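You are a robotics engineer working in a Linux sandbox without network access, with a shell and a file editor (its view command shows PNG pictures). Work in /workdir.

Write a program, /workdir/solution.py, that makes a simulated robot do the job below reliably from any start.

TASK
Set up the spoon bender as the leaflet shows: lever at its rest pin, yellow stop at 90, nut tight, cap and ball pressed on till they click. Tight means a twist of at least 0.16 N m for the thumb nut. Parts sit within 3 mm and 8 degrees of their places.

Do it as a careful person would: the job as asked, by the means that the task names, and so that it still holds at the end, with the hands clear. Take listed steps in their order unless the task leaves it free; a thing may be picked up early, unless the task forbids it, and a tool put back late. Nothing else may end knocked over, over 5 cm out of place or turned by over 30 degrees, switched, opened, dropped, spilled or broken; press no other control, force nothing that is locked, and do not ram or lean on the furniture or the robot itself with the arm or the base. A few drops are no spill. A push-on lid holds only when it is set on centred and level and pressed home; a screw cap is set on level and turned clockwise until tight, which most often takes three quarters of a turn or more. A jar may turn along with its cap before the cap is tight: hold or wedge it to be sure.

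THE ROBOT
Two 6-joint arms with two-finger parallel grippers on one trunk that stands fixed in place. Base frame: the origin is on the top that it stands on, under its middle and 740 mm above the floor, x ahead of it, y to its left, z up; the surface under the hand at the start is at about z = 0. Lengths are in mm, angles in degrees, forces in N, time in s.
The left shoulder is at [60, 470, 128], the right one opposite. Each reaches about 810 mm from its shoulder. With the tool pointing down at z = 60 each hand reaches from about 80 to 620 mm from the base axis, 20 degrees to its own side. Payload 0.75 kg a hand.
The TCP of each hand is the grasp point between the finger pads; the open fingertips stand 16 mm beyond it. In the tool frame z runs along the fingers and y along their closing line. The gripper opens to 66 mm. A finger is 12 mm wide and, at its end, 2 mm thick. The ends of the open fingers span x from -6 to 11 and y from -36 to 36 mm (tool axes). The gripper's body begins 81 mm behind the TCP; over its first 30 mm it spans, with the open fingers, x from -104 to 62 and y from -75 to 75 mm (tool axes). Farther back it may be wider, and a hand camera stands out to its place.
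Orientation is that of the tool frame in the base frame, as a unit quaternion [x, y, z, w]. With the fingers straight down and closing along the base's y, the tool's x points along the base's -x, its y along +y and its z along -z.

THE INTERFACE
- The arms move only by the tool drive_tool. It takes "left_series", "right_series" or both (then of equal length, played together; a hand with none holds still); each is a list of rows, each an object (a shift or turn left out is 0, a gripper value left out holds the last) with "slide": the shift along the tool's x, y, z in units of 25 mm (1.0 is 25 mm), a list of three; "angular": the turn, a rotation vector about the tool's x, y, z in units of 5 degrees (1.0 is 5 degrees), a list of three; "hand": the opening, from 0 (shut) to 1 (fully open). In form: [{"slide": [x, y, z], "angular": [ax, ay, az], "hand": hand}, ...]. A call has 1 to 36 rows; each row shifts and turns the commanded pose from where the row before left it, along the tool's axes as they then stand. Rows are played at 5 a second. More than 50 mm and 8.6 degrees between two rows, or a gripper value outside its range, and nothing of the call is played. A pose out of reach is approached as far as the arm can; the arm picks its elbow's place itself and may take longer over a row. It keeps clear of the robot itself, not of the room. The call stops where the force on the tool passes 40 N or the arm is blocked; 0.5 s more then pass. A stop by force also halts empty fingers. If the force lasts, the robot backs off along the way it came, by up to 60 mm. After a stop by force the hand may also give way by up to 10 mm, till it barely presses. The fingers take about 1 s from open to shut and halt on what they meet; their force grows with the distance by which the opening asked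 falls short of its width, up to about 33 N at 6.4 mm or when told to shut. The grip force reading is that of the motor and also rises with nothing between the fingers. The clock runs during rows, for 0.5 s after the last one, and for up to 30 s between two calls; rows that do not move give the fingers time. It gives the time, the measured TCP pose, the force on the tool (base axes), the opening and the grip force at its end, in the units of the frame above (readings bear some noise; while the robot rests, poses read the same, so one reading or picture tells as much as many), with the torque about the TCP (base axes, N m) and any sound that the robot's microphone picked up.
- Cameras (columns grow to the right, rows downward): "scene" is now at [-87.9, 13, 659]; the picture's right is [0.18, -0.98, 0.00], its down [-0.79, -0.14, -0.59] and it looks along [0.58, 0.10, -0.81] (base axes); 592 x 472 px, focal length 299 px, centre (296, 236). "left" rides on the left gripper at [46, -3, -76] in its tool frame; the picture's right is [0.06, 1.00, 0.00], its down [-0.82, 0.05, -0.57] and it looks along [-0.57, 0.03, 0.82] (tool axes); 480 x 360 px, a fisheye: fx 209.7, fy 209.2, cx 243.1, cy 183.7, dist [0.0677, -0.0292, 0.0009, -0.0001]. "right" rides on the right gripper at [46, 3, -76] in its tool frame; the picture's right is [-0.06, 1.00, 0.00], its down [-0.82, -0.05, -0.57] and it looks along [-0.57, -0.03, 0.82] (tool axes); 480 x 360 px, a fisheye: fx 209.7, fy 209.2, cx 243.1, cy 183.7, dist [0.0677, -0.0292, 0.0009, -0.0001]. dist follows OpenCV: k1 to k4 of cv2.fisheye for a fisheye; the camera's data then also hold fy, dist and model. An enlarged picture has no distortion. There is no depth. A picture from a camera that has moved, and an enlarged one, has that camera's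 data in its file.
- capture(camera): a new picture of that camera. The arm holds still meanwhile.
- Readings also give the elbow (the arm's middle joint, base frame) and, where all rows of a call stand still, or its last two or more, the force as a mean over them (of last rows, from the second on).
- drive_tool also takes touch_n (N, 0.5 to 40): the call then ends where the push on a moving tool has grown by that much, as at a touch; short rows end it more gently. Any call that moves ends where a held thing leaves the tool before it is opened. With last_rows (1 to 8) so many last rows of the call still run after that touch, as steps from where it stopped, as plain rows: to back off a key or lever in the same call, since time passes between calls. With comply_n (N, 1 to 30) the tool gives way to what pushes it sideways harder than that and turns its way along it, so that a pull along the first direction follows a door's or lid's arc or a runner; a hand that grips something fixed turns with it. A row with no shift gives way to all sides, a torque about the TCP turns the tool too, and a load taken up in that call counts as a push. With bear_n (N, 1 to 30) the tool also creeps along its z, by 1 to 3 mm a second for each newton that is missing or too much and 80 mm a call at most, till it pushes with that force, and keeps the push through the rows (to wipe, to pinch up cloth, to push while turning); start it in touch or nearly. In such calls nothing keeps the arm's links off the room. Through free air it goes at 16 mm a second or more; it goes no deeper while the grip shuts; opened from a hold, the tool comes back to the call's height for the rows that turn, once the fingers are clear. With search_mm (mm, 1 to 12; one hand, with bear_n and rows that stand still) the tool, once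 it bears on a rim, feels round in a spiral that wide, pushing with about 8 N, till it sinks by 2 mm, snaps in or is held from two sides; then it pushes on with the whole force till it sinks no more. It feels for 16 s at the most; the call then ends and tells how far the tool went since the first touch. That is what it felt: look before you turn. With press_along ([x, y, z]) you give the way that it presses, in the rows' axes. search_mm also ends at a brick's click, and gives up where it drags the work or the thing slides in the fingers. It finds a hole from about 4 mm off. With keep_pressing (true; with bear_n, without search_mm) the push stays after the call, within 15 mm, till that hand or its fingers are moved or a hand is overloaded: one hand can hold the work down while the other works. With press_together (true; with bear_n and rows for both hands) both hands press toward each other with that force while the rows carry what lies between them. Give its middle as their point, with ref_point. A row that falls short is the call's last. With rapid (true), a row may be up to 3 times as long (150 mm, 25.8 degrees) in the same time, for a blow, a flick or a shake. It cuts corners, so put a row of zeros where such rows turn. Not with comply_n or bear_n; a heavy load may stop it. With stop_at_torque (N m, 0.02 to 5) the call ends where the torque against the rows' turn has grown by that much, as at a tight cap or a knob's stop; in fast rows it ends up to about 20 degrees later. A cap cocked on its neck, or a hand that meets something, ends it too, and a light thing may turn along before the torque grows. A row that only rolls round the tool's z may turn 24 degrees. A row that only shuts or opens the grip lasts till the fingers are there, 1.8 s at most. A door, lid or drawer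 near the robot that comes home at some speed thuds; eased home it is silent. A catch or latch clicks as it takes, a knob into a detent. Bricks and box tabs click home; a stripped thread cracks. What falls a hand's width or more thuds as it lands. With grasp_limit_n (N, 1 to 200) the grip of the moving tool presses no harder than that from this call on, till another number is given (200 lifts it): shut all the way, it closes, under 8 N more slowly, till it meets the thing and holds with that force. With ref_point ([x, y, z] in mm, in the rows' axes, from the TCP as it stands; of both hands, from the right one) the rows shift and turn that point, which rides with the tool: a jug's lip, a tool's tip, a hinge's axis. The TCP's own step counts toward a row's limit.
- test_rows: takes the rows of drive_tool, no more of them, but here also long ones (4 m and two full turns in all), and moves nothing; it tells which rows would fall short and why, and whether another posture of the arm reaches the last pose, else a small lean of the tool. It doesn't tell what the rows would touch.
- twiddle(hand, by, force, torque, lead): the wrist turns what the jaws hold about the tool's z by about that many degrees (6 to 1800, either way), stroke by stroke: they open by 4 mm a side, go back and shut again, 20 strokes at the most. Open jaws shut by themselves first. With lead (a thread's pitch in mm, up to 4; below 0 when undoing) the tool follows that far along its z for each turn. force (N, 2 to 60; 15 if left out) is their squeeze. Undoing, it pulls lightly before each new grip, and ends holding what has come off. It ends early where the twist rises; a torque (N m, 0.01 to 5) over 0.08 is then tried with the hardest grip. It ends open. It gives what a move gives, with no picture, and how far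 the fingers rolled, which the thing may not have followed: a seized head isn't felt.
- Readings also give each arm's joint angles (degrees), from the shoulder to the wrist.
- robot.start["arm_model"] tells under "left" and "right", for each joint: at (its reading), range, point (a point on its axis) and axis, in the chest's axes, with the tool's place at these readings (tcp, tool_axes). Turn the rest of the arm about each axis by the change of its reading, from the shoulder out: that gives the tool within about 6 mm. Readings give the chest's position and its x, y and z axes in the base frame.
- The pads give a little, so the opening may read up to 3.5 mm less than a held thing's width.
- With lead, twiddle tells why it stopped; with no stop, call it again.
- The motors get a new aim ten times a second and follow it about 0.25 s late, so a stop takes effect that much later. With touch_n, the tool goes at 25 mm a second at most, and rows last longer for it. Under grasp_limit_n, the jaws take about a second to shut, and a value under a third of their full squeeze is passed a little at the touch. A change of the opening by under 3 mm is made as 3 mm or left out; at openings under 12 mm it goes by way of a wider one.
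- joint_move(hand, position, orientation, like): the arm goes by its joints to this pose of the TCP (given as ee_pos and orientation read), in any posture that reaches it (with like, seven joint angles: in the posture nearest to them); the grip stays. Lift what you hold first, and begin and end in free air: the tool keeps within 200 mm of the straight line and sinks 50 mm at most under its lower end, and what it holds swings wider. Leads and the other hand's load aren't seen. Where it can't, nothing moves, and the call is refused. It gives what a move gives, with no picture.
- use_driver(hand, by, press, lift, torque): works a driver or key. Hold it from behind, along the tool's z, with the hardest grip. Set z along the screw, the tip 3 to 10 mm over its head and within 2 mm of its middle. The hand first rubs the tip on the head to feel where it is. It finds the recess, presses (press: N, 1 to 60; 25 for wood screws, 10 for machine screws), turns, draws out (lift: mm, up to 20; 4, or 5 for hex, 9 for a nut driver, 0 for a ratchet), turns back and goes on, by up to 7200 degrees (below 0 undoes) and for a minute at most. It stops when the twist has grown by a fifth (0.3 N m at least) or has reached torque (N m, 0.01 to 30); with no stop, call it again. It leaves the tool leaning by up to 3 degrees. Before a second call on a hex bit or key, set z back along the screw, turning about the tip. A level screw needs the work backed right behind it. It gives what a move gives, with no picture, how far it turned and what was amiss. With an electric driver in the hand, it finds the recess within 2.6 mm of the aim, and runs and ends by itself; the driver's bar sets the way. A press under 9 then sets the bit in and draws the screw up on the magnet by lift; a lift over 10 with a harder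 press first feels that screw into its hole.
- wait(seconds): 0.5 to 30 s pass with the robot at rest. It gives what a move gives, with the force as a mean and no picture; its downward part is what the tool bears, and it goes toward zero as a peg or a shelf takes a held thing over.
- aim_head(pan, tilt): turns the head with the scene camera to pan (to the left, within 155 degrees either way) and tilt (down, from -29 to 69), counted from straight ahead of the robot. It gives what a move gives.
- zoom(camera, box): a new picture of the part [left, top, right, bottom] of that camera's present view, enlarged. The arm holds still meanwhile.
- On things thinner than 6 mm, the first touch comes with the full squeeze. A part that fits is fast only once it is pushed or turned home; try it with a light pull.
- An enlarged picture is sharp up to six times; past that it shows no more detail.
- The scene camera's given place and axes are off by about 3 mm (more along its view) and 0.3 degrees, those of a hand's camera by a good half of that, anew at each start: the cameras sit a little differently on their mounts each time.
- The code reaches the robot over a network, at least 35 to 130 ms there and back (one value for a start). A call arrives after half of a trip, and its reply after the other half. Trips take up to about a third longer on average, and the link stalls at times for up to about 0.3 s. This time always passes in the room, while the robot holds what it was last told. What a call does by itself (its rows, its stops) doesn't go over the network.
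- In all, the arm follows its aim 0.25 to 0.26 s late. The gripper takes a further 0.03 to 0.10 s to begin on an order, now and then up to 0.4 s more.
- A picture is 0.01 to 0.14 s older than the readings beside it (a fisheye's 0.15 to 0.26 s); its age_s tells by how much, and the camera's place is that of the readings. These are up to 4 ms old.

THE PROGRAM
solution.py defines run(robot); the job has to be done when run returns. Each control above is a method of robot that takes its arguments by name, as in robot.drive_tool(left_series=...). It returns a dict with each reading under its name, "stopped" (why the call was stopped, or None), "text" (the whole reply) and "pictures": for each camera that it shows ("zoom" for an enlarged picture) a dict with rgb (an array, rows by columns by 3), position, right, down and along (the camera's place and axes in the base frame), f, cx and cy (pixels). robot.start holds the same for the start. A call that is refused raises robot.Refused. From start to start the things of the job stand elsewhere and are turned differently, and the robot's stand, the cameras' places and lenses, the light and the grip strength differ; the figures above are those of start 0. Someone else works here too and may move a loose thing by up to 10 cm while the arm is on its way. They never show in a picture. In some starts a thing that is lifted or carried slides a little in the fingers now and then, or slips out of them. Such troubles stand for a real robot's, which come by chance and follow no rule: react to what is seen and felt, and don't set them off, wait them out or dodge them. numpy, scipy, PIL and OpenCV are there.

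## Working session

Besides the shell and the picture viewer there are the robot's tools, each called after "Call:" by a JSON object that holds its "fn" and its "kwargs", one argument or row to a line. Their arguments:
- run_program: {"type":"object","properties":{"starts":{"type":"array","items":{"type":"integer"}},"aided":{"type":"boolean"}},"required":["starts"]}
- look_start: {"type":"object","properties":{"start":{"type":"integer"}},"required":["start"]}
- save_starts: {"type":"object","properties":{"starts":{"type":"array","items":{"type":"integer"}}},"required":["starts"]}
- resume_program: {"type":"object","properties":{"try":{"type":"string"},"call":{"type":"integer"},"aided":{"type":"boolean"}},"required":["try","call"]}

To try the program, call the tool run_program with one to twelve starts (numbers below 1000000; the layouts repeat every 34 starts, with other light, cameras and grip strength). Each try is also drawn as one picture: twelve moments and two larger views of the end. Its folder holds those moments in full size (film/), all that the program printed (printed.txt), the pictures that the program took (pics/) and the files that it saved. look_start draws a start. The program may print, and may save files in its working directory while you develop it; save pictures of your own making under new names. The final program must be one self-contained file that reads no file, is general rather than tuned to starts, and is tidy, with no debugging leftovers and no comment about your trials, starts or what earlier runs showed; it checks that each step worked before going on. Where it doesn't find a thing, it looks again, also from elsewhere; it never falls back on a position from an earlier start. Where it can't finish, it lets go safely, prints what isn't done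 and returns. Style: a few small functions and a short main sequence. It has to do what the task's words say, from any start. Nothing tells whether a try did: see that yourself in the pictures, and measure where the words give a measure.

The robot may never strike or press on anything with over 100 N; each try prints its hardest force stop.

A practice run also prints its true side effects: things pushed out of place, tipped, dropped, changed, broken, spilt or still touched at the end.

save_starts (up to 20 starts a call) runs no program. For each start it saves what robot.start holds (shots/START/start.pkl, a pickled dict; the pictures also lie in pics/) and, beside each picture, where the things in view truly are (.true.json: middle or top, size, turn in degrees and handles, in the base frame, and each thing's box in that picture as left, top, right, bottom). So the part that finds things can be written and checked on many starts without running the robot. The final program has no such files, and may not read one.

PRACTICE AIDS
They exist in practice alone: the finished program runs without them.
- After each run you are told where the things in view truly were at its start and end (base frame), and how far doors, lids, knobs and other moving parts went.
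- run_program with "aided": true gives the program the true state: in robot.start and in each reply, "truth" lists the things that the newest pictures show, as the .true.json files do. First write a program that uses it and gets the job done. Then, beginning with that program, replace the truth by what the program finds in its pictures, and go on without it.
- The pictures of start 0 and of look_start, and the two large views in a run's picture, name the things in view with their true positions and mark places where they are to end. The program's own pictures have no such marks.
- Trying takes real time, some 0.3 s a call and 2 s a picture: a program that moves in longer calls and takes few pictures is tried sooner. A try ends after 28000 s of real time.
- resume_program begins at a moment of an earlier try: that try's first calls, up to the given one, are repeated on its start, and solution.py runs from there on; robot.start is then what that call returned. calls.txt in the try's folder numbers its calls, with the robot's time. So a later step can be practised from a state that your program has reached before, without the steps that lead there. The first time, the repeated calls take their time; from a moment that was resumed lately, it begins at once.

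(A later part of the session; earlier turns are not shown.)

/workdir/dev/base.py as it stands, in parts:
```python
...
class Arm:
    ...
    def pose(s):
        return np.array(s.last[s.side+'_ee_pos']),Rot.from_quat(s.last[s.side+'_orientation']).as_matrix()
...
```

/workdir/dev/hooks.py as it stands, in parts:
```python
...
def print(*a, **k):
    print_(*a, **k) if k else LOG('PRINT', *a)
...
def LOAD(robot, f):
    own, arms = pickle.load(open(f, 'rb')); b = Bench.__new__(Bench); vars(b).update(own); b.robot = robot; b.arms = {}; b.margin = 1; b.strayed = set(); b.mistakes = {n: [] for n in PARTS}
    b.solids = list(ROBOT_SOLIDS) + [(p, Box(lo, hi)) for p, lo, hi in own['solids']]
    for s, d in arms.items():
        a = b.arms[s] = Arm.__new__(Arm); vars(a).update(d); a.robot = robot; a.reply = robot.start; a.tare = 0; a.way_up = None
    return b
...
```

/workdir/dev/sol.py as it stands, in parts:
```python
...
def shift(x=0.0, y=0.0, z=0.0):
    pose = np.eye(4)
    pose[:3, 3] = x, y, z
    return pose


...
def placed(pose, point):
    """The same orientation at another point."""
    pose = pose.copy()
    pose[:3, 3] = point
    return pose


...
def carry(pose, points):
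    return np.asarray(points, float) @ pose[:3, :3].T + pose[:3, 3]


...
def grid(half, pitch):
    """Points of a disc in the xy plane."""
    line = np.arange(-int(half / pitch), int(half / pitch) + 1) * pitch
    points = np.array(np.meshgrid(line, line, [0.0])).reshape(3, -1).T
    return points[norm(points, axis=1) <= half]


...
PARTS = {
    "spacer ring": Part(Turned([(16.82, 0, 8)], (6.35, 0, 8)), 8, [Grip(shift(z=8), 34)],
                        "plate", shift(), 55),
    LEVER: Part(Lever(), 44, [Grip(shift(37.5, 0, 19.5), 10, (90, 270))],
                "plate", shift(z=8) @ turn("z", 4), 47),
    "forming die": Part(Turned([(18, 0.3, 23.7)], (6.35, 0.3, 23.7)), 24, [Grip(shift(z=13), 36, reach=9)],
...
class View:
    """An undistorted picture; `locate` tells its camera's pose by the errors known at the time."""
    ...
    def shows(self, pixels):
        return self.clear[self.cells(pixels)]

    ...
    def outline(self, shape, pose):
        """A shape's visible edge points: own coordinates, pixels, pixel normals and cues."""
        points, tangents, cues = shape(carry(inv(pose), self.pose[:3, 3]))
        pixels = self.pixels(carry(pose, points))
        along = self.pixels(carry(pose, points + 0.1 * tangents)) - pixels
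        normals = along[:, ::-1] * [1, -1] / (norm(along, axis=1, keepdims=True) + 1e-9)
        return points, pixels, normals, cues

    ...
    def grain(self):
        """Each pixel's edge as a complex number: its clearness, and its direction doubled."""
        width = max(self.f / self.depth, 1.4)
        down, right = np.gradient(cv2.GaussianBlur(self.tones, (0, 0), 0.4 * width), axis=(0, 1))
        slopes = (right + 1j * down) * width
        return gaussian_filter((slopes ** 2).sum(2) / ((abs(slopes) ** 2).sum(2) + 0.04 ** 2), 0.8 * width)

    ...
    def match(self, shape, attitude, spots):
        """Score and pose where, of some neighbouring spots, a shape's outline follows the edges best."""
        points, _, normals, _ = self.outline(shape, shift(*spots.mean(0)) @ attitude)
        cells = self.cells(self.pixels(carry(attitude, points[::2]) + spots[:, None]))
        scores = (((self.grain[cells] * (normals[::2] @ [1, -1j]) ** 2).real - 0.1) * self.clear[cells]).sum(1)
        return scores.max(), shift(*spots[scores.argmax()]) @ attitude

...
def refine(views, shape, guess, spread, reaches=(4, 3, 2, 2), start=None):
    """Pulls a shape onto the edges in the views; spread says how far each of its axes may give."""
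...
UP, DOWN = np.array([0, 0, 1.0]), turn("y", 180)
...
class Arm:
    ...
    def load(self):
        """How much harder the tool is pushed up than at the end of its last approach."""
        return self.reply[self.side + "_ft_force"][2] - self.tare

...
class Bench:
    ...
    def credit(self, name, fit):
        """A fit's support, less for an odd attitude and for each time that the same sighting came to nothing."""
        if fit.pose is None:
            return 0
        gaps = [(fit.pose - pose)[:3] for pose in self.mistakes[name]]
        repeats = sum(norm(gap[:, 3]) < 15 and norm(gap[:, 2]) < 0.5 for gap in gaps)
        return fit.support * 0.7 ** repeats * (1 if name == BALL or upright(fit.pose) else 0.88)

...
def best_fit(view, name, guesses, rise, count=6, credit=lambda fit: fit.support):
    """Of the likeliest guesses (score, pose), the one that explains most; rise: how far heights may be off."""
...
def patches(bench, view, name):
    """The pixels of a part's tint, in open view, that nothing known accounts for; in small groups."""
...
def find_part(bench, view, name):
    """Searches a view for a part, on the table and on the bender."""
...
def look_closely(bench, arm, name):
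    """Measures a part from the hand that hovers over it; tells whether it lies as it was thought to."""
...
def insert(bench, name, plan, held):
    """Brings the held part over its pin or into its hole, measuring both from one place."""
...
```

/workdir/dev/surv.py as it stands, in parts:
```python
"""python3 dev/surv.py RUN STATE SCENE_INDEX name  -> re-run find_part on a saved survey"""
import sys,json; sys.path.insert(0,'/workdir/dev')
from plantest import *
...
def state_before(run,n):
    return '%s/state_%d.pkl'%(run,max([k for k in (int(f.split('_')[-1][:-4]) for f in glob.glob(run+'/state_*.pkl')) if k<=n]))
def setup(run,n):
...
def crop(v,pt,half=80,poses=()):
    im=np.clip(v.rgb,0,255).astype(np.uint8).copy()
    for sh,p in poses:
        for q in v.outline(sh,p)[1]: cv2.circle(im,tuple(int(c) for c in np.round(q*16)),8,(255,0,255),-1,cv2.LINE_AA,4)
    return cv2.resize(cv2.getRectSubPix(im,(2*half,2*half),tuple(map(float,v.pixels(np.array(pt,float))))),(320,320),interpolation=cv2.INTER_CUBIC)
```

Call:
{"fn": "run_program", "kwargs": {
  "starts": [24,58,92,35,41,49],
  "aided": true
}}

```text
start 24: the program ran to its end; ended at 831 s after 406 calls; force stops 0; side effects: none; picture: runs/036_start24/film.png
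truly, at the start (base frame, mm): spacer ring middle [372.0, 490.0, 4.0], turned 83.0 degrees; bending lever middle [181.0, -32.0, 22.0], turned 18.0 degrees; forming die middle [252.0, 427.0, 12.0], turned 179.0 degrees; roller middle [310.0, 370.0, 12.0], turned 121.0 degrees; tall stop middle [342.0, -53.0, 12.0], turned -1.0 degrees; angle stop middle [320.0, -119.0, 25.0], turned -93.0 degrees; thumb nut middle [404.0, 391.0, 12.0], turned 8.0 degrees; push cap middle [189.0, -134.0, 8.0], turned 54.0 degrees; ball handle middle [417.0, 99.0, 15.0], turned 60.0 degrees; leaflet middle [574.0, -490.0, 133.0], turned -90.0 degrees; long tube middle [330.0, -290.0, 10.0], turned 0.0 degrees; clamp bar middle [320.0, -690.0, 6.0], turned -90.0 degrees; long tube middle [350.0, -230.0, 10.0], turned 0.0 degrees; locating stop middle [392.0, -757.0, 29.0], turned -90.0 degrees; locating stop middle [448.0, -757.0, 29.0], turned -90.0 degrees; short tube middle [430.0, -170.0, 10.0], turned 0.0 degrees
truly, at the end (base frame, mm): spacer ring middle [372.0, 490.0, 4.0], turned 83.0 degrees; bending lever middle [181.0, -32.0, 22.0], turned 18.0 degrees; forming die middle [252.0, 427.0, 12.0], turned 179.0 degrees; roller middle [136.0, 154.0, 13.0], turned 170.0 degrees; tall stop middle [409.0, -21.0, 12.0], turned 150.0 degrees; angle stop middle [320.0, -119.0, 25.0], turned -93.0 degrees; thumb nut middle [404.0, 391.0, 12.0], turned 8.0 degrees; push cap middle [189.0, -134.0, 8.0], turned 54.0 degrees; ball handle middle [417.0, 99.0, 15.0], turned 60.0 degrees; long tube middle [330.0, -290.0, 10.0], turned 0.0 degrees; leaflet middle [574.0, -490.0, 133.0], turned -90.0 degrees; long tube middle [350.0, -230.0, 10.0], turned 0.0 degrees; clamp bar middle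 [320.0, -690.0, 6.0], turned -90.0 degrees; short tube middle [310.0, -170.0, 10.0], turned 0.0 degrees; short tube middle [430.0, -170.0, 10.0], turned 0.0 degrees; leaflet middle [569.0, 185.0, 133.0], turned -88.0 degrees

start 58: the program crashed; ended at 760 s after 348 calls; force stops 0; side effects: none; picture: runs/036_start58/film.png
truly, at the start (base frame, mm): spacer ring middle [372.0, 490.0, 4.0], turned 83.0 degrees; bending lever middle [181.0, -32.0, 22.0], turned 18.0 degrees; forming die middle [252.0, 427.0, 12.0], turned 179.0 degrees; roller middle [310.0, 370.0, 12.0], turned 121.0 degrees; tall stop middle [342.0, -53.0, 12.0], turned -1.0 degrees; angle stop middle [320.0, -119.0, 25.0], turned -93.0 degrees; thumb nut middle [404.0, 391.0, 12.0], turned 8.0 degrees; push cap middle [189.0, -134.0, 8.0], turned 54.0 degrees; ball handle middle [417.0, 99.0, 15.0], turned 60.0 degrees; leaflet middle [574.0, -490.0, 133.0], turned -90.0 degrees; long tube middle [330.0, -290.0, 10.0], turned 0.0 degrees; clamp bar middle [320.0, -690.0, 6.0], turned -90.0 degrees; long tube middle [350.0, -230.0, 10.0], turned 0.0 degrees; locating stop middle [392.0, -757.0, 29.0], turned -90.0 degrees; locating stop middle [448.0, -757.0, 29.0], turned -90.0 degrees; short tube middle [430.0, -170.0, 10.0], turned 0.0 degrees
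truly, at the end (base frame, mm): spacer ring middle [372.0, 490.0, 4.0], turned 83.0 degrees; bending lever middle [181.0, -32.0, 22.0], turned 18.0 degrees; forming die middle [146.0, 38.0, 18.0], turned 51.0 degrees; roller middle [152.0, 141.0, 13.0], turned 69.0 degrees; tall stop middle [310.0, -19.0, 12.0], turned -29.0 degrees; angle stop middle [320.0, -119.0, 25.0], turned -93.0 degrees; thumb nut middle [404.0, 391.0, 12.0], turned 8.0 degrees; push cap middle [189.0, -134.0, 8.0], turned 54.0 degrees; ball handle middle [417.0, 99.0, 15.0], turned 60.0 degrees; short stop rack middle [345.0, -120.0, 10.0], turned -92.0 degrees; short tube middle [310.0, -170.0, 10.0], turned 0.0 degrees; short tube middle [430.0, -170.0, 10.0], turned 0.0 degrees; long tube middle [350.0, -230.0, 10.0], turned 0.0 degrees; long tube middle [330.0, -290.0, 10.0], turned 0.0 degrees; leaflet middle [569.0, 185.0, 133.0], turned -88.0 degrees
Traceback (most recent call last):
  File "solution.py", line 1603, in run
    back_off(b)
    ~~~~~~~~^^^
  File "solution.py", line 1412, in back_off
    arm.approach(shift(z=60) @ tool)
    ~~~~~~~~~~~~^^^^^^^^^^^^^^^^^^^^
  File "solution.py", line 528, in approach
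    self.slide(goal + offset - carry(self.tool, point))
    ~~~~~~~~~~^^^^^^^^^^^^^^^^^^^^^^^^^^^^^^^^^^^^^^^^^
  File "solution.py", line 501, in slide
    return self.drive(rows + [STILL], inverse(self.side, shift(*way) @ aim), **options)
           ~~~~~~~~~~^^^^^^^^^^^^^^^^^^^^^^^^^^^^^^^^^^^^^^^^^^^^^^^^^^^^^^^^^^^^^^^^^^
  File "solution.py", line 1551, in _dr
    r = _drive(self, rows, aim, **o)
  File "solution.py", line 472, in drive
    raise Trouble("the part slipped out of the fingers")
<run_path>.Trouble: the part slipped out of the fingers

start 92: the program ran to its end; ended at 522 s after 237 calls; force stops 0; side effects: none; picture: runs/036_start92/film.png
truly, at the start (base frame, mm): spacer ring middle [372.0, 490.0, 4.0], turned 83.0 degrees; bending lever middle [181.0, -32.0, 22.0], turned 18.0 degrees; forming die middle [252.0, 427.0, 12.0], turned 179.0 degrees; roller middle [310.0, 370.0, 12.0], turned 121.0 degrees; tall stop middle [342.0, -53.0, 12.0], turned -1.0 degrees; angle stop middle [320.0, -119.0, 25.0], turned -93.0 degrees; thumb nut middle [404.0, 391.0, 12.0], turned 8.0 degrees; push cap middle [189.0, -134.0, 8.0], turned 54.0 degrees; ball handle middle [417.0, 99.0, 15.0], turned 60.0 degrees; leaflet middle [574.0, -490.0, 133.0], turned -90.0 degrees; long tube middle [330.0, -290.0, 10.0], turned 0.0 degrees; clamp bar middle [320.0, -690.0, 6.0], turned -90.0 degrees; long tube middle [350.0, -230.0, 10.0], turned 0.0 degrees; leaflet middle [569.0, 185.0, 133.0], turned -88.0 degrees; locating stop middle [392.0, -757.0, 29.0], turned -90.0 degrees; locating stop middle [448.0, -757.0, 29.0], turned -90.0 degrees
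truly, at the end (base frame, mm): spacer ring middle [372.0, 490.0, 4.0], turned 83.0 degrees; bending lever middle [181.0, -32.0, 22.0], turned 18.0 degrees; forming die middle [142.0, 182.0, 17.0], turned -110.0 degrees; roller middle [148.0, 64.0, 13.0], turned 30.0 degrees; tall stop middle [342.0, -53.0, 12.0], turned -1.0 degrees; angle stop middle [320.0, -119.0, 25.0], turned -93.0 degrees; thumb nut middle [404.0, 391.0, 12.0], turned 8.0 degrees; push cap middle [189.0, -134.0, 8.0], turned 54.0 degrees; ball handle middle [417.0, 99.0, 15.0], turned 60.0 degrees; long tube middle [330.0, -290.0, 10.0], turned 0.0 degrees; long tube middle [350.0, -230.0, 10.0], turned 0.0 degrees; leaflet middle [574.0, -490.0, 133.0], turned -90.0 degrees; short tube middle [310.0, -170.0, 10.0], turned 0.0 degrees; clamp bar middle [320.0, -690.0, 6.0], turned -90.0 degrees; short tube middle [430.0, -170.0, 10.0], turned 0.0 degrees; short stop rack middle [345.0, -120.0, 10.0], turned -92.0 degrees

start 35: the program ran to its end; ended at 996 s after 487 calls; force stops 0; side effects: none; picture: runs/036_start35/film.png
truly, at the start (base frame, mm): spacer ring middle [182.0, 179.0, 4.0], turned 57.0 degrees; bending lever middle [344.0, 2.0, 22.0], turned 5.0 degrees; forming die middle [389.0, 391.0, 12.0], turned -175.0 degrees; roller middle [239.0, 410.0, 12.0], turned 82.0 degrees; tall stop middle [577.0, -72.0, 33.0], turned -97.0 degrees; angle stop middle [338.0, -98.0, 21.0], turned 88.0 degrees; thumb nut middle [245.0, 494.0, 12.0], turned 178.0 degrees; push cap middle [145.0, -58.0, 8.0], turned 172.0 degrees; ball handle middle [179.0, 81.0, 15.0], turned 116.0 degrees; leaflet middle [624.0, -490.0, 133.0], turned -90.0 degrees;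 long tube middle [380.0, -290.0, 10.0], turned 0.0 degrees; clamp bar middle [370.0, -690.0, 6.0], turned -90.0 degrees; long tube middle [400.0, -230.0, 10.0], turned 0.0 degrees; locating stop middle [442.0, -757.0, 29.0], turned -90.0 degrees; locating stop middle [498.0, -757.0, 29.0], turned -90.0 degrees; short tube middle [360.0, -170.0, 10.0], turned 0.0 degrees
truly, at the end (base frame, mm): spacer ring middle [182.0, 179.0, 4.0], turned 57.0 degrees; bending lever middle [344.0, 2.0, 22.0], turned 5.0 degrees; forming die middle [402.0, -103.0, 18.0], turned -11.0 degrees; roller middle [170.0, 253.0, 13.0], turned -10.0 degrees; tall stop middle [192.0, -2.0, 12.0], turned -51.0 degrees; angle stop middle [338.0, -98.0, 21.0], turned 88.0 degrees; thumb nut middle [245.0, 494.0, 12.0], turned 178.0 degrees; push cap middle [145.0, -58.0, 8.0], turned 172.0 degrees; ball handle middle [179.0, 81.0, 15.0], turned 116.0 degrees; long tube middle [380.0, -290.0, 10.0], turned 0.0 degrees; long tube middle [400.0, -230.0, 10.0], turned 0.0 degrees; leaflet middle [624.0, -490.0, 133.0], turned -90.0 degrees; clamp bar middle [370.0, -690.0, 6.0], turned -90.0 degrees; short tube middle [360.0, -170.0, 10.0], turned 0.0 degrees; short tube middle [480.0, -170.0, 10.0], turned 0.0 degrees; leaflet middle [609.0, 208.0, 133.0], turned -88.0 degrees

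start 41: the program ran to its end; ended at 1009 s after 488 calls; force stops 0; side effects: none; picture: runs/036_start41/film.png
truly, at the start (base frame, mm): spacer ring middle [229.0, 217.0, 4.0], turned -98.0 degrees; bending lever middle [308.0, -52.0, 22.0], turned -7.0 degrees; forming die middle [315.0, 390.0, 12.0], turned 111.0 degrees; roller middle [476.0, 46.0, 12.0], turned -10.0 degrees; tall stop middle [597.0, -120.0, 29.0], turned 164.0 degrees; angle stop middle [476.0, -42.0, 21.0], turned -112.0 degrees; thumb nut middle [469.0, 176.0, 12.0], turned -105.0 degrees; push cap middle [228.0, -166.0, 8.0], turned -95.0 degrees; ball handle middle [234.0, 111.0, 15.0], turned -176.0 degrees; clamp bar middle [370.0, -740.0, 6.0], turned -90.0 degrees; leaflet middle [624.0, -540.0, 133.0], turned -90.0 degrees; locating stop middle [442.0, -807.0, 29.0], turned -90.0 degrees; locating stop middle [498.0, -807.0, 29.0], turned -90.0 degrees; square stop rack middle [470.0, -835.0, 12.0], turned -90.0 degrees; locating stop middle [442.0, -863.0, 29.0], turned -90.0 degrees; locating stop middle [498.0, -863.0, 29.0], turned -90.0 degrees
truly, at the end (base frame, mm): spacer ring middle [229.0, 217.0, 4.0], turned -98.0 degrees; bending lever middle [308.0, -52.0, 22.0], turned -7.0 degrees; forming die middle [163.0, 13.0, 18.0], turned -151.0 degrees; roller middle [153.0, -122.0, 13.0], turned -146.0 degrees; tall stop middle [133.0, 154.0, 12.0], turned 30.0 degrees; angle stop middle [476.0, -42.0, 21.0], turned -112.0 degrees; thumb nut middle [469.0, 176.0, 12.0], turned -105.0 degrees; push cap middle [228.0, -166.0, 8.0], turned -95.0 degrees; ball handle middle [234.0, 111.0, 15.0], turned -176.0 degrees; long tube middle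 [380.0, -340.0, 10.0], turned 0.0 degrees; long tube middle [400.0, -280.0, 10.0], turned 0.0 degrees; short tube middle [360.0, -220.0, 10.0], turned 0.0 degrees; short tube middle [480.0, -220.0, 10.0], turned 0.0 degrees; leaflet middle [624.0, -540.0, 133.0], turned -90.0 degrees; clamp bar middle [370.0, -740.0, 6.0], turned -90.0 degrees; short stop rack middle [460.0, -140.0, 10.0], turned -90.0 degrees

start 49: the program did not end by itself; ended at 329 s after 173 calls; force stops 0; side effects: none; picture: runs/036_start49/film.png
truly, at the start (base frame, mm): spacer ring middle [400.0, 112.0, 4.0], turned 50.0 degrees; bending lever middle [286.0, -53.0, 22.0], turned 2.0 degrees; forming die middle [377.0, 286.0, 12.0], turned -13.0 degrees; roller middle [245.0, 357.0, 12.0], turned -31.0 degrees; tall stop middle [526.0, -157.0, 29.0], turned 85.0 degrees; angle stop middle [326.0, -155.0, 21.0], turned 138.0 degrees; thumb nut middle [353.0, 384.0, 12.0], turned 129.0 degrees; push cap middle [212.0, -97.0, 8.0], turned -74.0 degrees; ball handle middle [164.0, 106.0, 15.0], turned 119.0 degrees; leaflet middle [574.0, -540.0, 133.0], turned -90.0 degrees; long tube middle [330.0, -340.0, 10.0], turned 0.0 degrees; long tube middle [350.0, -280.0, 10.0], turned 0.0 degrees; short tube middle [430.0, -220.0, 10.0], turned 0.0 degrees; leaflet middle [559.0, 100.0, 133.0], turned -90.0 degrees; short tube middle [310.0, -220.0, 10.0], turned 0.0 degrees; clamp bar middle [320.0, -740.0, 6.0], turned -90.0 degrees
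truly, at the end (base frame, mm): spacer ring middle [400.0, 112.0, 4.0], turned 50.0 degrees; bending lever middle [286.0, -53.0, 22.0], turned 2.0 degrees; forming die middle [377.0, 286.0, 12.0], turned -13.0 degrees; roller middle [245.0, 357.0, 12.0], turned -31.0 degrees; tall stop middle [165.0, -165.0, 12.0], turned -51.0 degrees; angle stop middle [326.0, -155.0, 21.0], turned 138.0 degrees; thumb nut middle [353.0, 384.0, 12.0], turned 129.0 degrees; push cap middle [212.0, -97.0, 8.0], turned -74.0 degrees; ball handle middle [164.0, 106.0, 15.0], turned 119.0 degrees; long tube middle [330.0, -340.0, 10.0], turned 0.0 degrees; long tube middle [350.0, -280.0, 10.0], turned 0.0 degrees; leaflet middle [574.0, -540.0, 133.0], turned -90.0 degrees; short tube middle [310.0, -220.0, 10.0], turned 0.0 degrees; short tube middle [430.0, -220.0, 10.0], turned 0.0 degrees; clamp bar middle [320.0, -740.0, 6.0], turned -90.0 degrees; short stop rack middle [410.0, -140.0, 10.0], turned -90.0 degrees
```

```bash
cd /workdir; for r in runs/036_*; do echo "## $r"; grep -v "^  \|^state\|^cal\|^ take" $r/log.txt | cut -c1-150; done
```

```text
## runs/036_start24
survey {'handle': (439, 91, 11, 80), 'cap': (190, -137, 0, 0), 'angle': (323, -122, -1, 0), 'nut': (400, 389, 0, 0), 'ring': (367, 487, 0, 0), 'lever'
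laid tall stop [117.78  78.64  12.  ] [ 0.77 -0.64  0.  ] [-1.  2.  0.]
laid tall stop [395.5  -14.89  12.  ] [ 0.5  -0.87  0.  ] [4. 3. 0.]
trouble forming die the fingers met something beside the forming die
laid roller [137.92 138.18  13.  ] [0.17 0.98 0.  ] [-4.  4.  0.]
laid tall stop [424.5    5.11  12.  ] [-0.5  -0.87  0.  ] [-1. -1.  0.]
## runs/036_start35
survey {'handle': (194, 98, 11, 80), 'cap': (146, -62, 0, 0), 'angle': (340, -100, -1, 0), 'nut': (242, 491, 0, 0), 'ring': (182, 176, 0, 0), 'lever':
laid tall stop [ 297.25 -100.08   12.  ] [-0.94 -0.34  0.  ] [-2. -2.  0.]
laid tall stop [ 222.22 -138.64   12.  ] [-0.77  0.64  0.  ] [-3. -1.  0.]
laid forming die [ 407.92 -121.82   18.  ] [0.17 0.98 0.  ] [-8.  7.  0.]
laid roller [167.92 238.18  13.  ] [0.17 0.98 0.  ] [0. 3. 0.]
laid tall stop [212.22  18.64  12.  ] [-0.77 -0.64  0.  ] [ 2. -2.  0.]
## runs/036_start41
survey {'handle': (213, 105, 11, 80), 'cap': (233, -171, 0, 0), 'angle': (480, -46, -1, 0), 'nut': (473, 172, 0, 0), 'ring': (232, 213, 0, 0), 'lever'
laid tall stop [144.96  68.56  12.  ] [ 0.17 -0.98  0.  ] [-7.  8.  0.]
laid tall stop [ 295.04 -168.56   12.  ] [-0.17  0.98  0.  ] [-8.  2.  0.]
laid forming die [176.    -0.39  18.  ] [-0.5   0.87  0.  ] [-7.  3.  0.]
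laid roller [ 164.   -109.61   13.  ] [ 0.5  -0.87  0.  ] [-17.  -2.   0.]
laid tall stop [125.5  175.11  12.  ] [ 0.5  -0.87  0.  ] [-7.  4.  0.]
## runs/036_start49
survey {'handle': (183, 123, 11, 80), 'cap': (215, -95, 0, 0), 'angle': (330, -152, -1, 0), 'nut': (349, 388, 0, 0), 'ring': (401, 117, 0, 0), 'lever'
laid tall stop [125.5  -14.89  12.  ] [ 0.5  -0.87  0.  ] [-5. -4.  0.]
laid tall stop [ 192.22 -141.36   12.  ] [-0.77 -0.64  0.  ] [-5. -5.  0.]
## runs/036_start58
survey {'handle': (439, 91, 11, 81), 'cap': (190, -136, 0, 0), 'angle': (323, -122, -1, 0), 'nut': (402, 390, 0, 0), 'ring': (369, 488, 0, 0), 'lever'
survey {'handle': (440, 91, 11, 80), 'cap': (190, -136, 0, 0), 'angle': (323, -121, -1, 0), 'nut': (402, 390, 0, 0), 'ring': (369, 488, 0, 0), 'lever'
not found tall stop
survey {'handle': (441, 91, 11, 80), 'cap': (190, -136, 0, 0), 'angle': (323, -122, -1, 0), 'nut': (402, 390, 0, 0), 'ring': (369, 488, 0, 0), 'lever'
laid tall stop [417.25 -49.92  12.  ] [-0.94  0.34  0.  ] [-13.   5.   0.]
laid forming die [130.81  37.71  18.  ] [ 0.77 -0.64  0.  ] [6. 8. 0.]
laid roller [161.28 135.9   13.  ] [-0.94  0.34  0.  ] [2. 1. 0.]
trouble tall stop the tall stop is not where it should be in the hand
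## runs/036_start92
survey {'handle': (440, 91, 11, 80), 'cap': (191, -137, 0, 0), 'angle': (325, -122, -1, 0), 'nut': (401, 390, 0, 0), 'ring': (368, 488, 0, 0), 'lever'
survey {'handle': (440, 91, 11, 80), 'cap': (191, -137, 0, 0), 'angle': (325, -122, -1, 0), 'nut': (401, 390, 0, 0), 'ring': (368, 488, 0, 0), 'lever'
not found tall stop
survey {'handle': (441, 91, 10, 80), 'cap': (191, -137, 0, 0), 'angle': (325, -122, -1, 0), 'nut': (401, 390, 0, 0), 'ring': (368, 488, 0, 0), 'lever'
not found tall stop
laid forming die [151.28 175.9   18.  ] [-0.94  0.34  0.  ] [ 2.  2. -1.]
laid roller [146.    49.61  13.  ] [-0.5   0.87  0.  ] [8. 4. 0.]
survey {'handle': (440, 91, 11, 80), 'cap': (191, -137, 0, 0), 'angle': (325, -122, -1, 0), 'nut': (401, 390, 0, 0), 'ring': (368, 488, 0, 0), 'lever'
not found tall stop
```

```bash
cd /workdir; tail -3 runs/036_start49/calls.txt; cat runs/036_start49/printed.txt; tail -5 runs/036_start49/log.txt | cut -c1-200; ls -la --time-style=full-iso runs/036_start49 | tail -12; free -m; dmesg 2>/dev/null | tail -5; nproc
```

```text
171 328.6 s zoom
172 328.6 s zoom
173 328.7 s zoom
  moved [ 4.25  5.15 -0.16] [-2.51  0.58 -0.  ] 
 take right w 24 slant 90 tilt 2 to [ 192.22 -141.36   12.  ] 90
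  held v37 sup 0.68 [39.44 -0.85  7.68] [ 1.33  0.79 -0.19  1.8  -0.69 -0.  ] w 23.2
  held v38 sup 0.75 [38.85 -0.34  7.92] [-0.31  0.48  0.59  0.32  0.04  0.  ] w 23.2
laid tall stop [ 192.22 -141.36   12.  ] [-0.77 -0.64  0.  ] [-5. -5.  0.]
-rw-r--r--  1 agent agent  692067 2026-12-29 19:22:35.462612755 +0000 v015.pkl
-rw-r--r--  1 agent agent   59297 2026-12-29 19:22:35.461026335 +0000 v015_close_tall_stop.jpg
-rw-r--r--  1 agent agent  692067 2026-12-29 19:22:43.978820857 +0000 v016.pkl
-rw-r--r--  1 agent agent   62847 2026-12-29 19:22:43.977797481 +0000 v016_held_tall_stop.jpg
-rw-r--r--  1 agent agent  692067 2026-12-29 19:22:54.195326878 +0000 v017.pkl
-rw-r--r--  1 agent agent   62826 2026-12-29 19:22:54.193797855 +0000 v017_held_tall_stop.jpg
-rw-r--r--  1 agent agent  692067 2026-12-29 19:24:10.852592189 +0000 v036.pkl
-rw-r--r--  1 agent agent   59185 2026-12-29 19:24:10.851397449 +0000 v036_close_tall_stop.jpg
-rw-r--r--  1 agent agent  692067 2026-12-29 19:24:19.808874796 +0000 v037.pkl
-rw-r--r--  1 agent agent   61899 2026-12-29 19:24:19.807883756 +0000 v037_held_tall_stop.jpg
-rw-r--r--  1 agent agent  692067 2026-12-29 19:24:31.132529361 +0000 v038.pkl
-rw-r--r--  1 agent agent   61514 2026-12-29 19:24:31.131590371 +0000 v038_held_tall_stop.jpg
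               total        used        free      shared  buff/cache   available
Mem:            3984         371        3509          13         330        3613
Swap:              0           0           0
2
```

```bash
cd /workdir; export OMP_NUM_THREADS=1 OPENBLAS_NUM_THREADS=1; cat > dev/ly.py <<'E'
import sys; sys.path.insert(0,'/workdir/dev')
from surv import *
np.set_printoptions(suppress=True,precision=2,linewidth=200)
def UNPACK(d):
    p=dict(d['picture']); p['rgb']=cv2.imdecode(p['rgb'],1); v=View(p,lambda:d['pose'],d['depth'])
    v.clear=np.unpackbits(d['clear'])[:v.clear.size].reshape(v.clear.shape).astype(bool); return v
def cases(pat='036_*'):
    for f in sorted(glob.glob('/workdir/runs/%s/lying_*.pkl'%pat)):
        try: d=pickle.load(open(f,'rb'))
        except Exception: continue
        d['tag']=f.split('/')[-2][4:]+'/'+f[-5]; d['dir']=f.rsplit('/',1)[0]; yield d
def miss(name,pose,true):
    h=PARTS[name].height/2*UP; c=pose[:3,2]@true[:3,2]
    return norm(carry(pose,h)-carry(true,h)), np.degrees(np.arccos(np.clip(abs(c) if name in('roller','forming die') else c,-1,1)))
E
cat > /tmp/m.py <<'E'
import resource,sys; sys.path.insert(0,'/workdir/dev')
from ly import *
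rss=lambda t:print(t,resource.getrusage(0).ru_maxrss//1024,'MB')
rss('import'); d=next(cases()); b=LOAD('%s/state_%d.pkl'%(d['dir'],d['state'])); rss('load')
v=UNPACK(d['views'][0]); rss('view'); v.grain; rss('grain'); print(v.grain.dtype,v.tones.dtype,v.size); v.tints; rss('tints'); patches(b,v,d['name']); rss('patches'); t=time.time(); find_part(b,v,d['name']); rss('find'); print(time.time()-t)
E
python3 /tmp/m.py
cat > /tmp/c.py <<'E'
import sys; sys.path.insert(0,'/workdir/dev')
from ly import *
class B: pass
ims=[]
for d in cases():
    name=d['name']; s=''
    for c in d['close']:
        v=UNPACK(c); b=B(); b.poses={name:d['goal']}; b.mistakes={name:[]}; a=B(); a.look=lambda *x:v
        sup=[]; old=best_fit
        try:
            look_closely(b,a,name); p=b.poses[name]; f=refine([v],PARTS[name].shape,p,[.01]*6,(2,)); s+='  %.2f(%4.1f %3.0f)'%(f.support,*miss(name,p,d['true']))
        except Trouble: s+='  --------------'; p=d['true']
        ims.append(cv2.resize(crop(v,carry(d['true'],PARTS[name].height/2*UP),150,[(PARTS[name].shape,p)]),(160,160),interpolation=cv2.INTER_AREA))
    print('%-10s %-11s'%(d['tag'],name),s)
ims+=[ims[0]*0]*(-len(ims)%12)
cv2.imwrite('view/a.png',np.vstack([np.hstack(ims[k:k+12]) for k in range(0,len(ims),12)])[...,::-1])
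E
time python3 /tmp/c.py
```

```text
import 97 MB
load 102 MB
view 187 MB
grain 298 MB
complex64 float32 [1776  944]
tints 298 MB
patches 324 MB
find 325 MB
6.026918649673462
start24/0  tall stop     0.79( 3.1   1)  0.78( 3.9   0)  0.62( 4.0   1)  0.59( 2.6   1)
start24/1  tall stop     --------------  0.69( 5.3   1)  0.71( 2.7   1)  --------------
start24/3  roller        0.91( 3.0   1)  0.98( 4.5   1)  0.91( 3.5   1)  0.95( 4.6   1)
start24/4  tall stop     0.69( 2.2   0)  0.61( 1.6   1)  0.73( 0.6   0)  0.60( 2.8   1)
start35/0  tall stop     0.78( 2.9   0)  0.85( 3.0   1)  0.85( 3.2   1)  0.79( 5.1   3)
start35/1  tall stop     0.83( 1.6   0)  0.74( 3.9   1)  0.76( 2.6   0)  0.77( 5.4   2)
start35/2  forming die   --------------  0.79( 3.4   1)  0.76( 2.9   0)  0.80( 3.5   1)
start35/3  roller        0.75( 2.3   1)  0.90( 2.2   1)  0.90( 2.3   1)  0.85( 3.6   1)
start35/4  tall stop     0.82( 2.7   1)  0.80( 4.0   0)  0.60( 3.3   1)  0.78( 2.5   1)
start41/0  tall stop     0.62(18.6   9)  0.71( 7.1   1)  0.77( 3.0   1)  0.82( 3.6   1)
start41/1  tall stop     0.80( 7.4   0)  0.82( 6.7   1)  0.72( 7.3   0)  0.76( 6.4   1)
start41/2  forming die   0.56( 7.4   3)  0.83( 7.5   1)  0.61( 6.2   1)  0.82( 3.2   1)
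start41/3  roller        0.83( 5.2   4)  0.81( 7.6   3)  0.89( 9.2   4)  0.91( 6.7   5)
start41/4  tall stop     0.75( 5.0   0)  0.82( 4.9   0)  0.76( 5.2   3)  0.66( 7.9   2)
start49/0  tall stop     0.76( 7.1   0)  0.55( 6.2   3)  0.70( 6.9   1)  0.71( 3.7   3)
start58/1  tall stop     0.61(15.1   0)  0.50(16.7   2)  0.59(15.9   1)  0.67(15.5   0)
start58/2  forming die   0.84( 4.1   2)  0.74( 2.7   1)  0.73( 2.8   2)  0.61( 3.2   1)
start58/3  roller        0.74( 2.7   3)  0.93( 3.7   1)  0.77( 2.6   1)  0.70( 1.8   0)
start92/2  forming die   --------------  0.55( 2.9   1)  0.96( 2.7   0)  0.89( 2.2   0)
start92/3  roller        0.73( 1.8   1)  0.68( 3.7   4)  0.96( 3.2   1)  0.95( 2.1   1)
real	2m29.221s
user	2m27.878s
sys	0m0.675s
```

```bash
cd /workdir; export OMP_NUM_THREADS=1 OPENBLAS_NUM_THREADS=1; cat > /tmp/s.py <<'E'
import sys; sys.path.insert(0,'/workdir/dev')
from ly import *
out={}
for k,d in enumerate(cases()):
    if k%2!=int(sys.argv[1]): continue
    name=d['name']; b=LOAD('%s/state_%d.pkl'%(d['dir'],d['state'])); b.poses.pop(name); b.strayed={name}; s=''; t=time.time(); fits=[]
    for c in d['views']:
        v=UNPACK(c); f=find_part(b,v,name); fits.append(f)
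        s+='    - ' if f.pose is None else ' %s%.2f'%('*' if miss(name,f.pose,d['true'])[0]<20 and miss(name,f.pose,d['true'])[1]<25 else '~' if miss(name,f.pose,d['true'])[0]<35 else ' ',b.credit(name,f))
    out[d['tag']]=[tuple(f) for f in fits]
    print('%-10s %-11s'%(d['tag'],name),s,'%ds'%(time.time()-t),flush=True)
pickle.dump(out,open('/tmp/fits%s.pkl'%sys.argv[1],'wb'))
E
python3 /tmp/s.py 0 > /tmp/s0.txt & python3 /tmp/s.py 1 > /tmp/s1.txt; wait; sort /tmp/s0.txt /tmp/s1.txt
```

```text
start24/0  tall stop    *0.65  0.55  0.56  0.54 *0.69  0.49 *0.64  0.54  0.54 *0.62  0.56  0.46  0.48 39s
start24/1  tall stop    *0.74  0.54  0.61  0.46  0.62 *0.67  0.51  0.55  0.54  0.60  0.57 *0.65  0.50 39s
start24/3  roller        0.66  0.65  0.78  0.62  0.59 *0.86  0.62 ~0.69  0.63 ~0.62  0.75  0.63  0.58 24s
start24/4  tall stop    *0.69  0.48  0.60  0.61  0.57 *0.72 *0.73 *0.71  0.50  0.61  0.56 *0.56  0.49 37s
start35/0  tall stop    *0.64  0.43  0.62  0.39  0.69  0.54  0.55  0.59  0.53 *0.57 *0.62  0.59  0.54 33s
start35/1  tall stop    *0.64  0.45  0.55  0.39  0.62  0.60  0.65  0.65  0.53 ~0.82  0.73  0.60 *0.73 32s
start35/2  forming die  *0.83  0.38 *0.78  0.37  0.54 *0.85  0.54 *0.74  0.71 *0.74  0.65  0.69  0.88 22s
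start35/3  roller       *0.70  0.66  0.67 *0.86  0.52 *0.65  0.73 ~0.74  0.69 ~0.70  0.69  0.67  0.64 19s
start35/4  tall stop    *0.58  0.51 ~0.68  0.40 *0.68 *0.68  0.58  0.63  0.49 *0.65  0.72  0.49  0.60 31s
start41/0  tall stop    *0.71  0.37  0.67  0.51 *0.60 *0.69 *0.53  0.53  0.49 *0.71  0.76    -   0.56 30s
start41/1  tall stop    *0.65  0.44 *0.77  0.58 *0.70  0.50  0.48  0.63  0.47 ~0.54 *0.65    -   0.59 29s
start41/2  forming die  *0.74  0.54  0.69  0.59  0.64  0.49  0.75 *0.79  0.76 *0.77  0.50  0.69 *0.78 23s
start41/3  roller       *0.68  0.53  0.71  0.59  0.64  0.56  0.67  0.52  0.67  0.71  0.55    -  ~0.68 17s
start41/4  tall stop    *0.68  0.46  0.52  0.48  0.55 *0.57  0.60  0.52  0.49 *0.76  0.72  0.59  0.62 28s
start49/0  tall stop    *0.59  0.48 *0.67  0.45 *0.77    -  *0.62  0.53  0.54 *0.57  0.55    -   0.58 24s
start58/1  tall stop    ~0.60  0.54  0.72  0.47  0.84 ~0.67 ~0.55  0.54  0.53  0.63 ~0.55  0.45  0.58 30s
start58/2  forming die   0.70  0.36  0.72  0.56  0.76  0.65 *0.74 *0.68  0.60 *0.77  0.69  0.65  0.57 24s
start58/3  roller        0.68  0.61  0.78  0.58  0.57  0.62  0.48 *0.69  0.61 *0.63  0.61  0.71  0.58 20s
start92/2  forming die  *0.76  0.62  0.71  0.61  0.54 *0.80  0.49 ~0.66  0.61 ~0.69  0.58  0.62  0.55 25s
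start92/3  roller        0.74  0.66  0.67  0.63 ~0.69 *0.87 ~0.61 *0.77  0.61 *0.69  0.71  0.64  0.59 21s
```

```bash
cd /workdir; export OMP_NUM_THREADS=1 OPENBLAS_NUM_THREADS=1; cat > /tmp/v.py <<'E'
import sys; sys.path.insert(0,'/workdir/dev')
from ly import *
F={**pickle.load(open('/tmp/fits0.pkl','rb')),**pickle.load(open('/tmp/fits1.pkl','rb'))}; R={}
for k,d in enumerate(cases()):
    if k%2!=int(sys.argv[1]): continue
    name=d['name']; shape=PARTS[name].shape; views=[UNPACK(c) for c in d['views']]; t=time.time(); rows=[]
    for i,(pose,sup,_) in enumerate(F[d['tag']]+[(d['true'],0,0)]):
        if pose is None: continue
        S=[]
        for j,v in enumerate(views):
            px=v.outline(shape,pose)[1]; sh=v.shows(px).mean()
            if sh<.7: continue
            spots=grid(9,1)+pose[:3,3]
            sc,p=v.match(shape,placed(pose,0),spots)
            f=best_fit(v,name,[(sc,p)],.1)
            S.append((j,f.support,sc/(len(px)/2),np.ptp(px,axis=0).max(),norm((f.pose-pose)[:3,3])))
        rows.append((i,pose,sup,miss(name,pose,d['true']),S))
    R[d['tag']]=(name,rows); print(d['tag'],time.time()-t,flush=True)
pickle.dump(R,open('/tmp/ver%s.pkl'%sys.argv[1],'wb'))
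E
python3 /tmp/v.py 0 > /tmp/s0.txt & python3 /tmp/v.py 1 > /tmp/s1.txt; wait; head -3 /tmp/s0.txt; cat > /tmp/w.py <<'E'
import pickle,numpy as np
R={**pickle.load(open('/tmp/ver0.pkl','rb')),**pickle.load(open('/tmp/ver1.pkl','rb'))}
def show(title,score,verbose=False):
    ok=0; lines=[]; margins=[]
    for tag,(name,rows) in sorted(R.items()):
        c=sorted(((score(np.array(S)) if S else 0,m[0]<25 and m[1]<30,m[0]<35,i,len(S),p) for i,p,sup,m,S in rows if i<13),key=lambda x:-x[0]); ok+=c[0][1]
        tr=max([x[0] for x in c if x[1]],default=0); fa=[x for x in c if not x[2]][0]; margins.append(tr-fa[0])
        lines.append('%-10s %-11s true %.2f false %.2f (n%d at %s) top %s'%(tag,name,tr,fa[0],fa[4],fa[5][:3,3].round(),'*' if c[0][1] else '~' if c[0][2] else 'X'))
    print(title,ok,len(R),np.sort(margins)[:6].round(2))
    if verbose: print('\n'.join(lines))
show('mean sup',lambda S:S[:,1].mean())
show('mean sup+1',lambda S:(S[:,1].sum()+.7)/(len(S)+2),True)
show('sum sup-.4',lambda S:(S[:,1]-.4).sum())
show('sum sup-.5',lambda S:(S[:,1]-.5).sum())
show('mean score',lambda S:S[:,2].mean())
show('mean score+1',lambda S:S[:,2].sum()/(len(S)+2),True)
E
python3 /tmp/w.py
```

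```text
start24/0 3.2569286823272705
start24/3 2.43520188331604
start35/0 3.297102689743042
mean sup 19 20 [-0.51  0.09  0.1   0.12  0.13  0.14]
mean sup+1 19 20 [-0.48  0.08  0.08  0.08  0.09  0.09]
start24/0  tall stop   true 0.58 false 0.49 (n8 at [309. -85.  12.]) top *
start24/1  tall stop   true 0.64 false 0.50 (n8 at [307. -85.  12.]) top *
start24/3  roller      true 0.61 false 0.51 (n6 at [218.  49.  13.]) top *
start24/4  tall stop   true 0.66 false 0.48 (n6 at [ 280. -162.   12.]) top *
start35/0  tall stop   true 0.61 false 0.51 (n5 at [ 496. -166.   12.]) top *
start35/1  tall stop   true 0.60 false 0.50 (n6 at [ 330. -287.   12.]) top *
start35/2  forming die true 0.72 false 0.44 (n8 at [ 342. -156.   18.]) top *
start35/3  roller      true 0.67 false 0.44 (n6 at [445. 240.  13.]) top *
start35/4  tall stop   true 0.59 false 0.51 (n9 at [ 379. -165.   12.]) top *
start41/0  tall stop   true 0.57 false 0.49 (n5 at [ 494. -213.   12.]) top *
start41/1  tall stop   true 0.65 false 0.49 (n5 at [ 495. -214.   12.]) top *
start41/2  forming die true 0.73 false 0.47 (n9 at [293.  -2.  48.]) top *
start41/3  roller      true 0.67 false 0.49 (n8 at [244. 188.  13.]) top *
start41/4  tall stop   true 0.62 false 0.51 (n8 at [310.   1.  12.]) top *
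start49/0  tall stop   true 0.61 false 0.46 (n6 at [ 305. -211.   12.]) top *
start58/1  tall stop   true 0.00 false 0.48 (n8 at [314. -85.  12.]) top ~
start58/2  forming die true 0.70 false 0.44 (n8 at [ 321. -155.   18.]) top *
start58/3  roller      true 0.58 false 0.50 (n6 at [214.  49.  13.]) top *
start92/2  forming die true 0.66 false 0.46 (n8 at [ 336. -181.   18.]) top *
start92/3  roller      true 0.71 false 0.50 (n6 at [393. 242.  13.]) top *
sum sup-.4 19 20 [-0.89  0.28  0.34  0.47  0.51  0.53]
sum sup-.5 19 20 [-0.09  0.48  0.54  0.62  0.71  0.73]
mean score 15 20 [-0.34 -0.03 -0.03 -0.02  0.    0.04]
mean score+1 18 20 [-0.21  0.    0.02  0.02  0.02  0.02]
start24/0  tall stop   true 0.23 false 0.20 (n3 at [316. 365.  58.]) top *
start24/1  tall stop   true 0.24 false 0.19 (n3 at [316. 365.  58.]) top *
start24/3  roller      true 0.21 false 0.19 (n7 at [ 284. -158.   13.]) top *
start24/4  tall stop   true 0.21 false 0.12 (n6 at [ 280. -162.   12.]) top *
start35/0  tall stop   true 0.17 false 0.17 (n5 at [ 496. -166.   12.]) top *
start35/1  tall stop   true 0.19 false 0.12 (n6 at [ 330. -287.   12.]) top *
start35/2  forming die true 0.22 false 0.16 (n8 at [ 342. -156.   18.]) top *
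start35/3  roller      true 0.26 false 0.16 (n5 at [ 562. -295.   13.]) top *
start35/4  tall stop   true 0.19 false 0.17 (n5 at [ 497. -168.   12.]) top *
start41/0  tall stop   true 0.20 false 0.13 (n5 at [ 494. -213.   12.]) top *
start41/1  tall stop   true 0.20 false 0.15 (n5 at [ 495. -214.   12.]) top *
start41/2  forming die true 0.24 false 0.15 (n5 at [ 551. -339.   18.]) top *
start41/3  roller      true 0.23 false 0.15 (n6 at [ 373. -233.   13.]) top ~
start41/4  tall stop   true 0.21 false 0.18 (n7 at [152. -22.  12.]) top *
start49/0  tall stop   true 0.22 false 0.14 (n4 at [268. 356.  -1.]) top *
start58/1  tall stop   true 0.00 false 0.21 (n3 at [316. 366.  58.]) top X
start58/2  forming die true 0.23 false 0.17 (n5 at [497.  74.  18.]) top *
start58/3  roller      true 0.21 false 0.19 (n7 at [ 284. -157.   13.]) top *
start92/2  forming die true 0.19 false 0.16 (n8 at [ 336. -181.   18.]) top *
start92/3  roller      true 0.30 false 0.19 (n7 at [ 286. -159.   13.]) top *
```

```bash
cd /workdir; export OMP_NUM_THREADS=1 OPENBLAS_NUM_THREADS=1; cat > /tmp/c2.py <<'E'
import sys; sys.path.insert(0,'/workdir/dev')
from ly import *
import plantest
want={'start24/1':[0,3],'start35/2':[0],'start41/0':[0],'start92/2':[0],'start58/1':[1]}
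ims=[];ims2=[]
class B: pass
old=plantest.best_fit; got=[]
def bf(*a,**k): f=old(*a,**k); got.append(f); return f
plantest.best_fit=bf
for d in cases():
    for i in want.get(d['tag'],[]):
        name=d['name']; shape=PARTS[name].shape; v=UNPACK(d['close'][i]); b=B(); b.poses={name:d['goal']}; b.mistakes={name:[]}; a=B(); a.look=lambda *x:v; got.clear()
        try: look_closely(b,a,name)
        except Trouble: pass
        mid=carry(d['true'],PARTS[name].height/2*UP)
        hop=best_fit(v,name,[(0,shift(*s)@d['true']) for s in grid(9,3)],3,99)
        print(d['tag'],i,[(round(f.support,2),np.round(miss(name,f.pose,d['true']))) for f in got+[hop]])
        ims.append(crop(v,mid,150,[(shape,got[0].pose)])); ims2.append(crop(v,mid,150,[(shape,hop.pose)]))
cv2.imwrite('view/a.png',np.vstack([np.hstack(ims),np.hstack(ims2)])[...,::-1])
E
python3 /tmp/c2.py
```

```text
start24/1 0 [(np.float64(0.45), array([9., 1.])), (np.float64(0.45), array([9., 1.])), (np.float64(0.54), array([2., 1.]))]
start24/1 3 [(np.float64(0.43), array([10.,  2.])), (np.float64(0.43), array([10.,  2.])), (np.float64(0.58), array([2., 1.]))]
start35/2 0 [(np.float64(0.44), array([12.,  1.])), (np.float64(0.32), array([16., 88.])), (np.float64(0.76), array([2., 1.]))]
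start41/0 0 [(np.float64(0.6), array([19.,  9.])), (np.float64(0.6), array([11.,  1.])), (np.float64(0.68), array([9., 1.]))]
start58/1 1 [(np.float64(0.53), array([17.,  2.])), (np.float64(0.23), array([ 33., 102.])), (np.float64(0.28), array([8., 0.]))]
start92/2 0 [(np.float64(0.26), array([22.,  3.])), (np.float64(0.41), array([ 8., 88.])), (np.float64(0.71), array([3., 2.]))]
```

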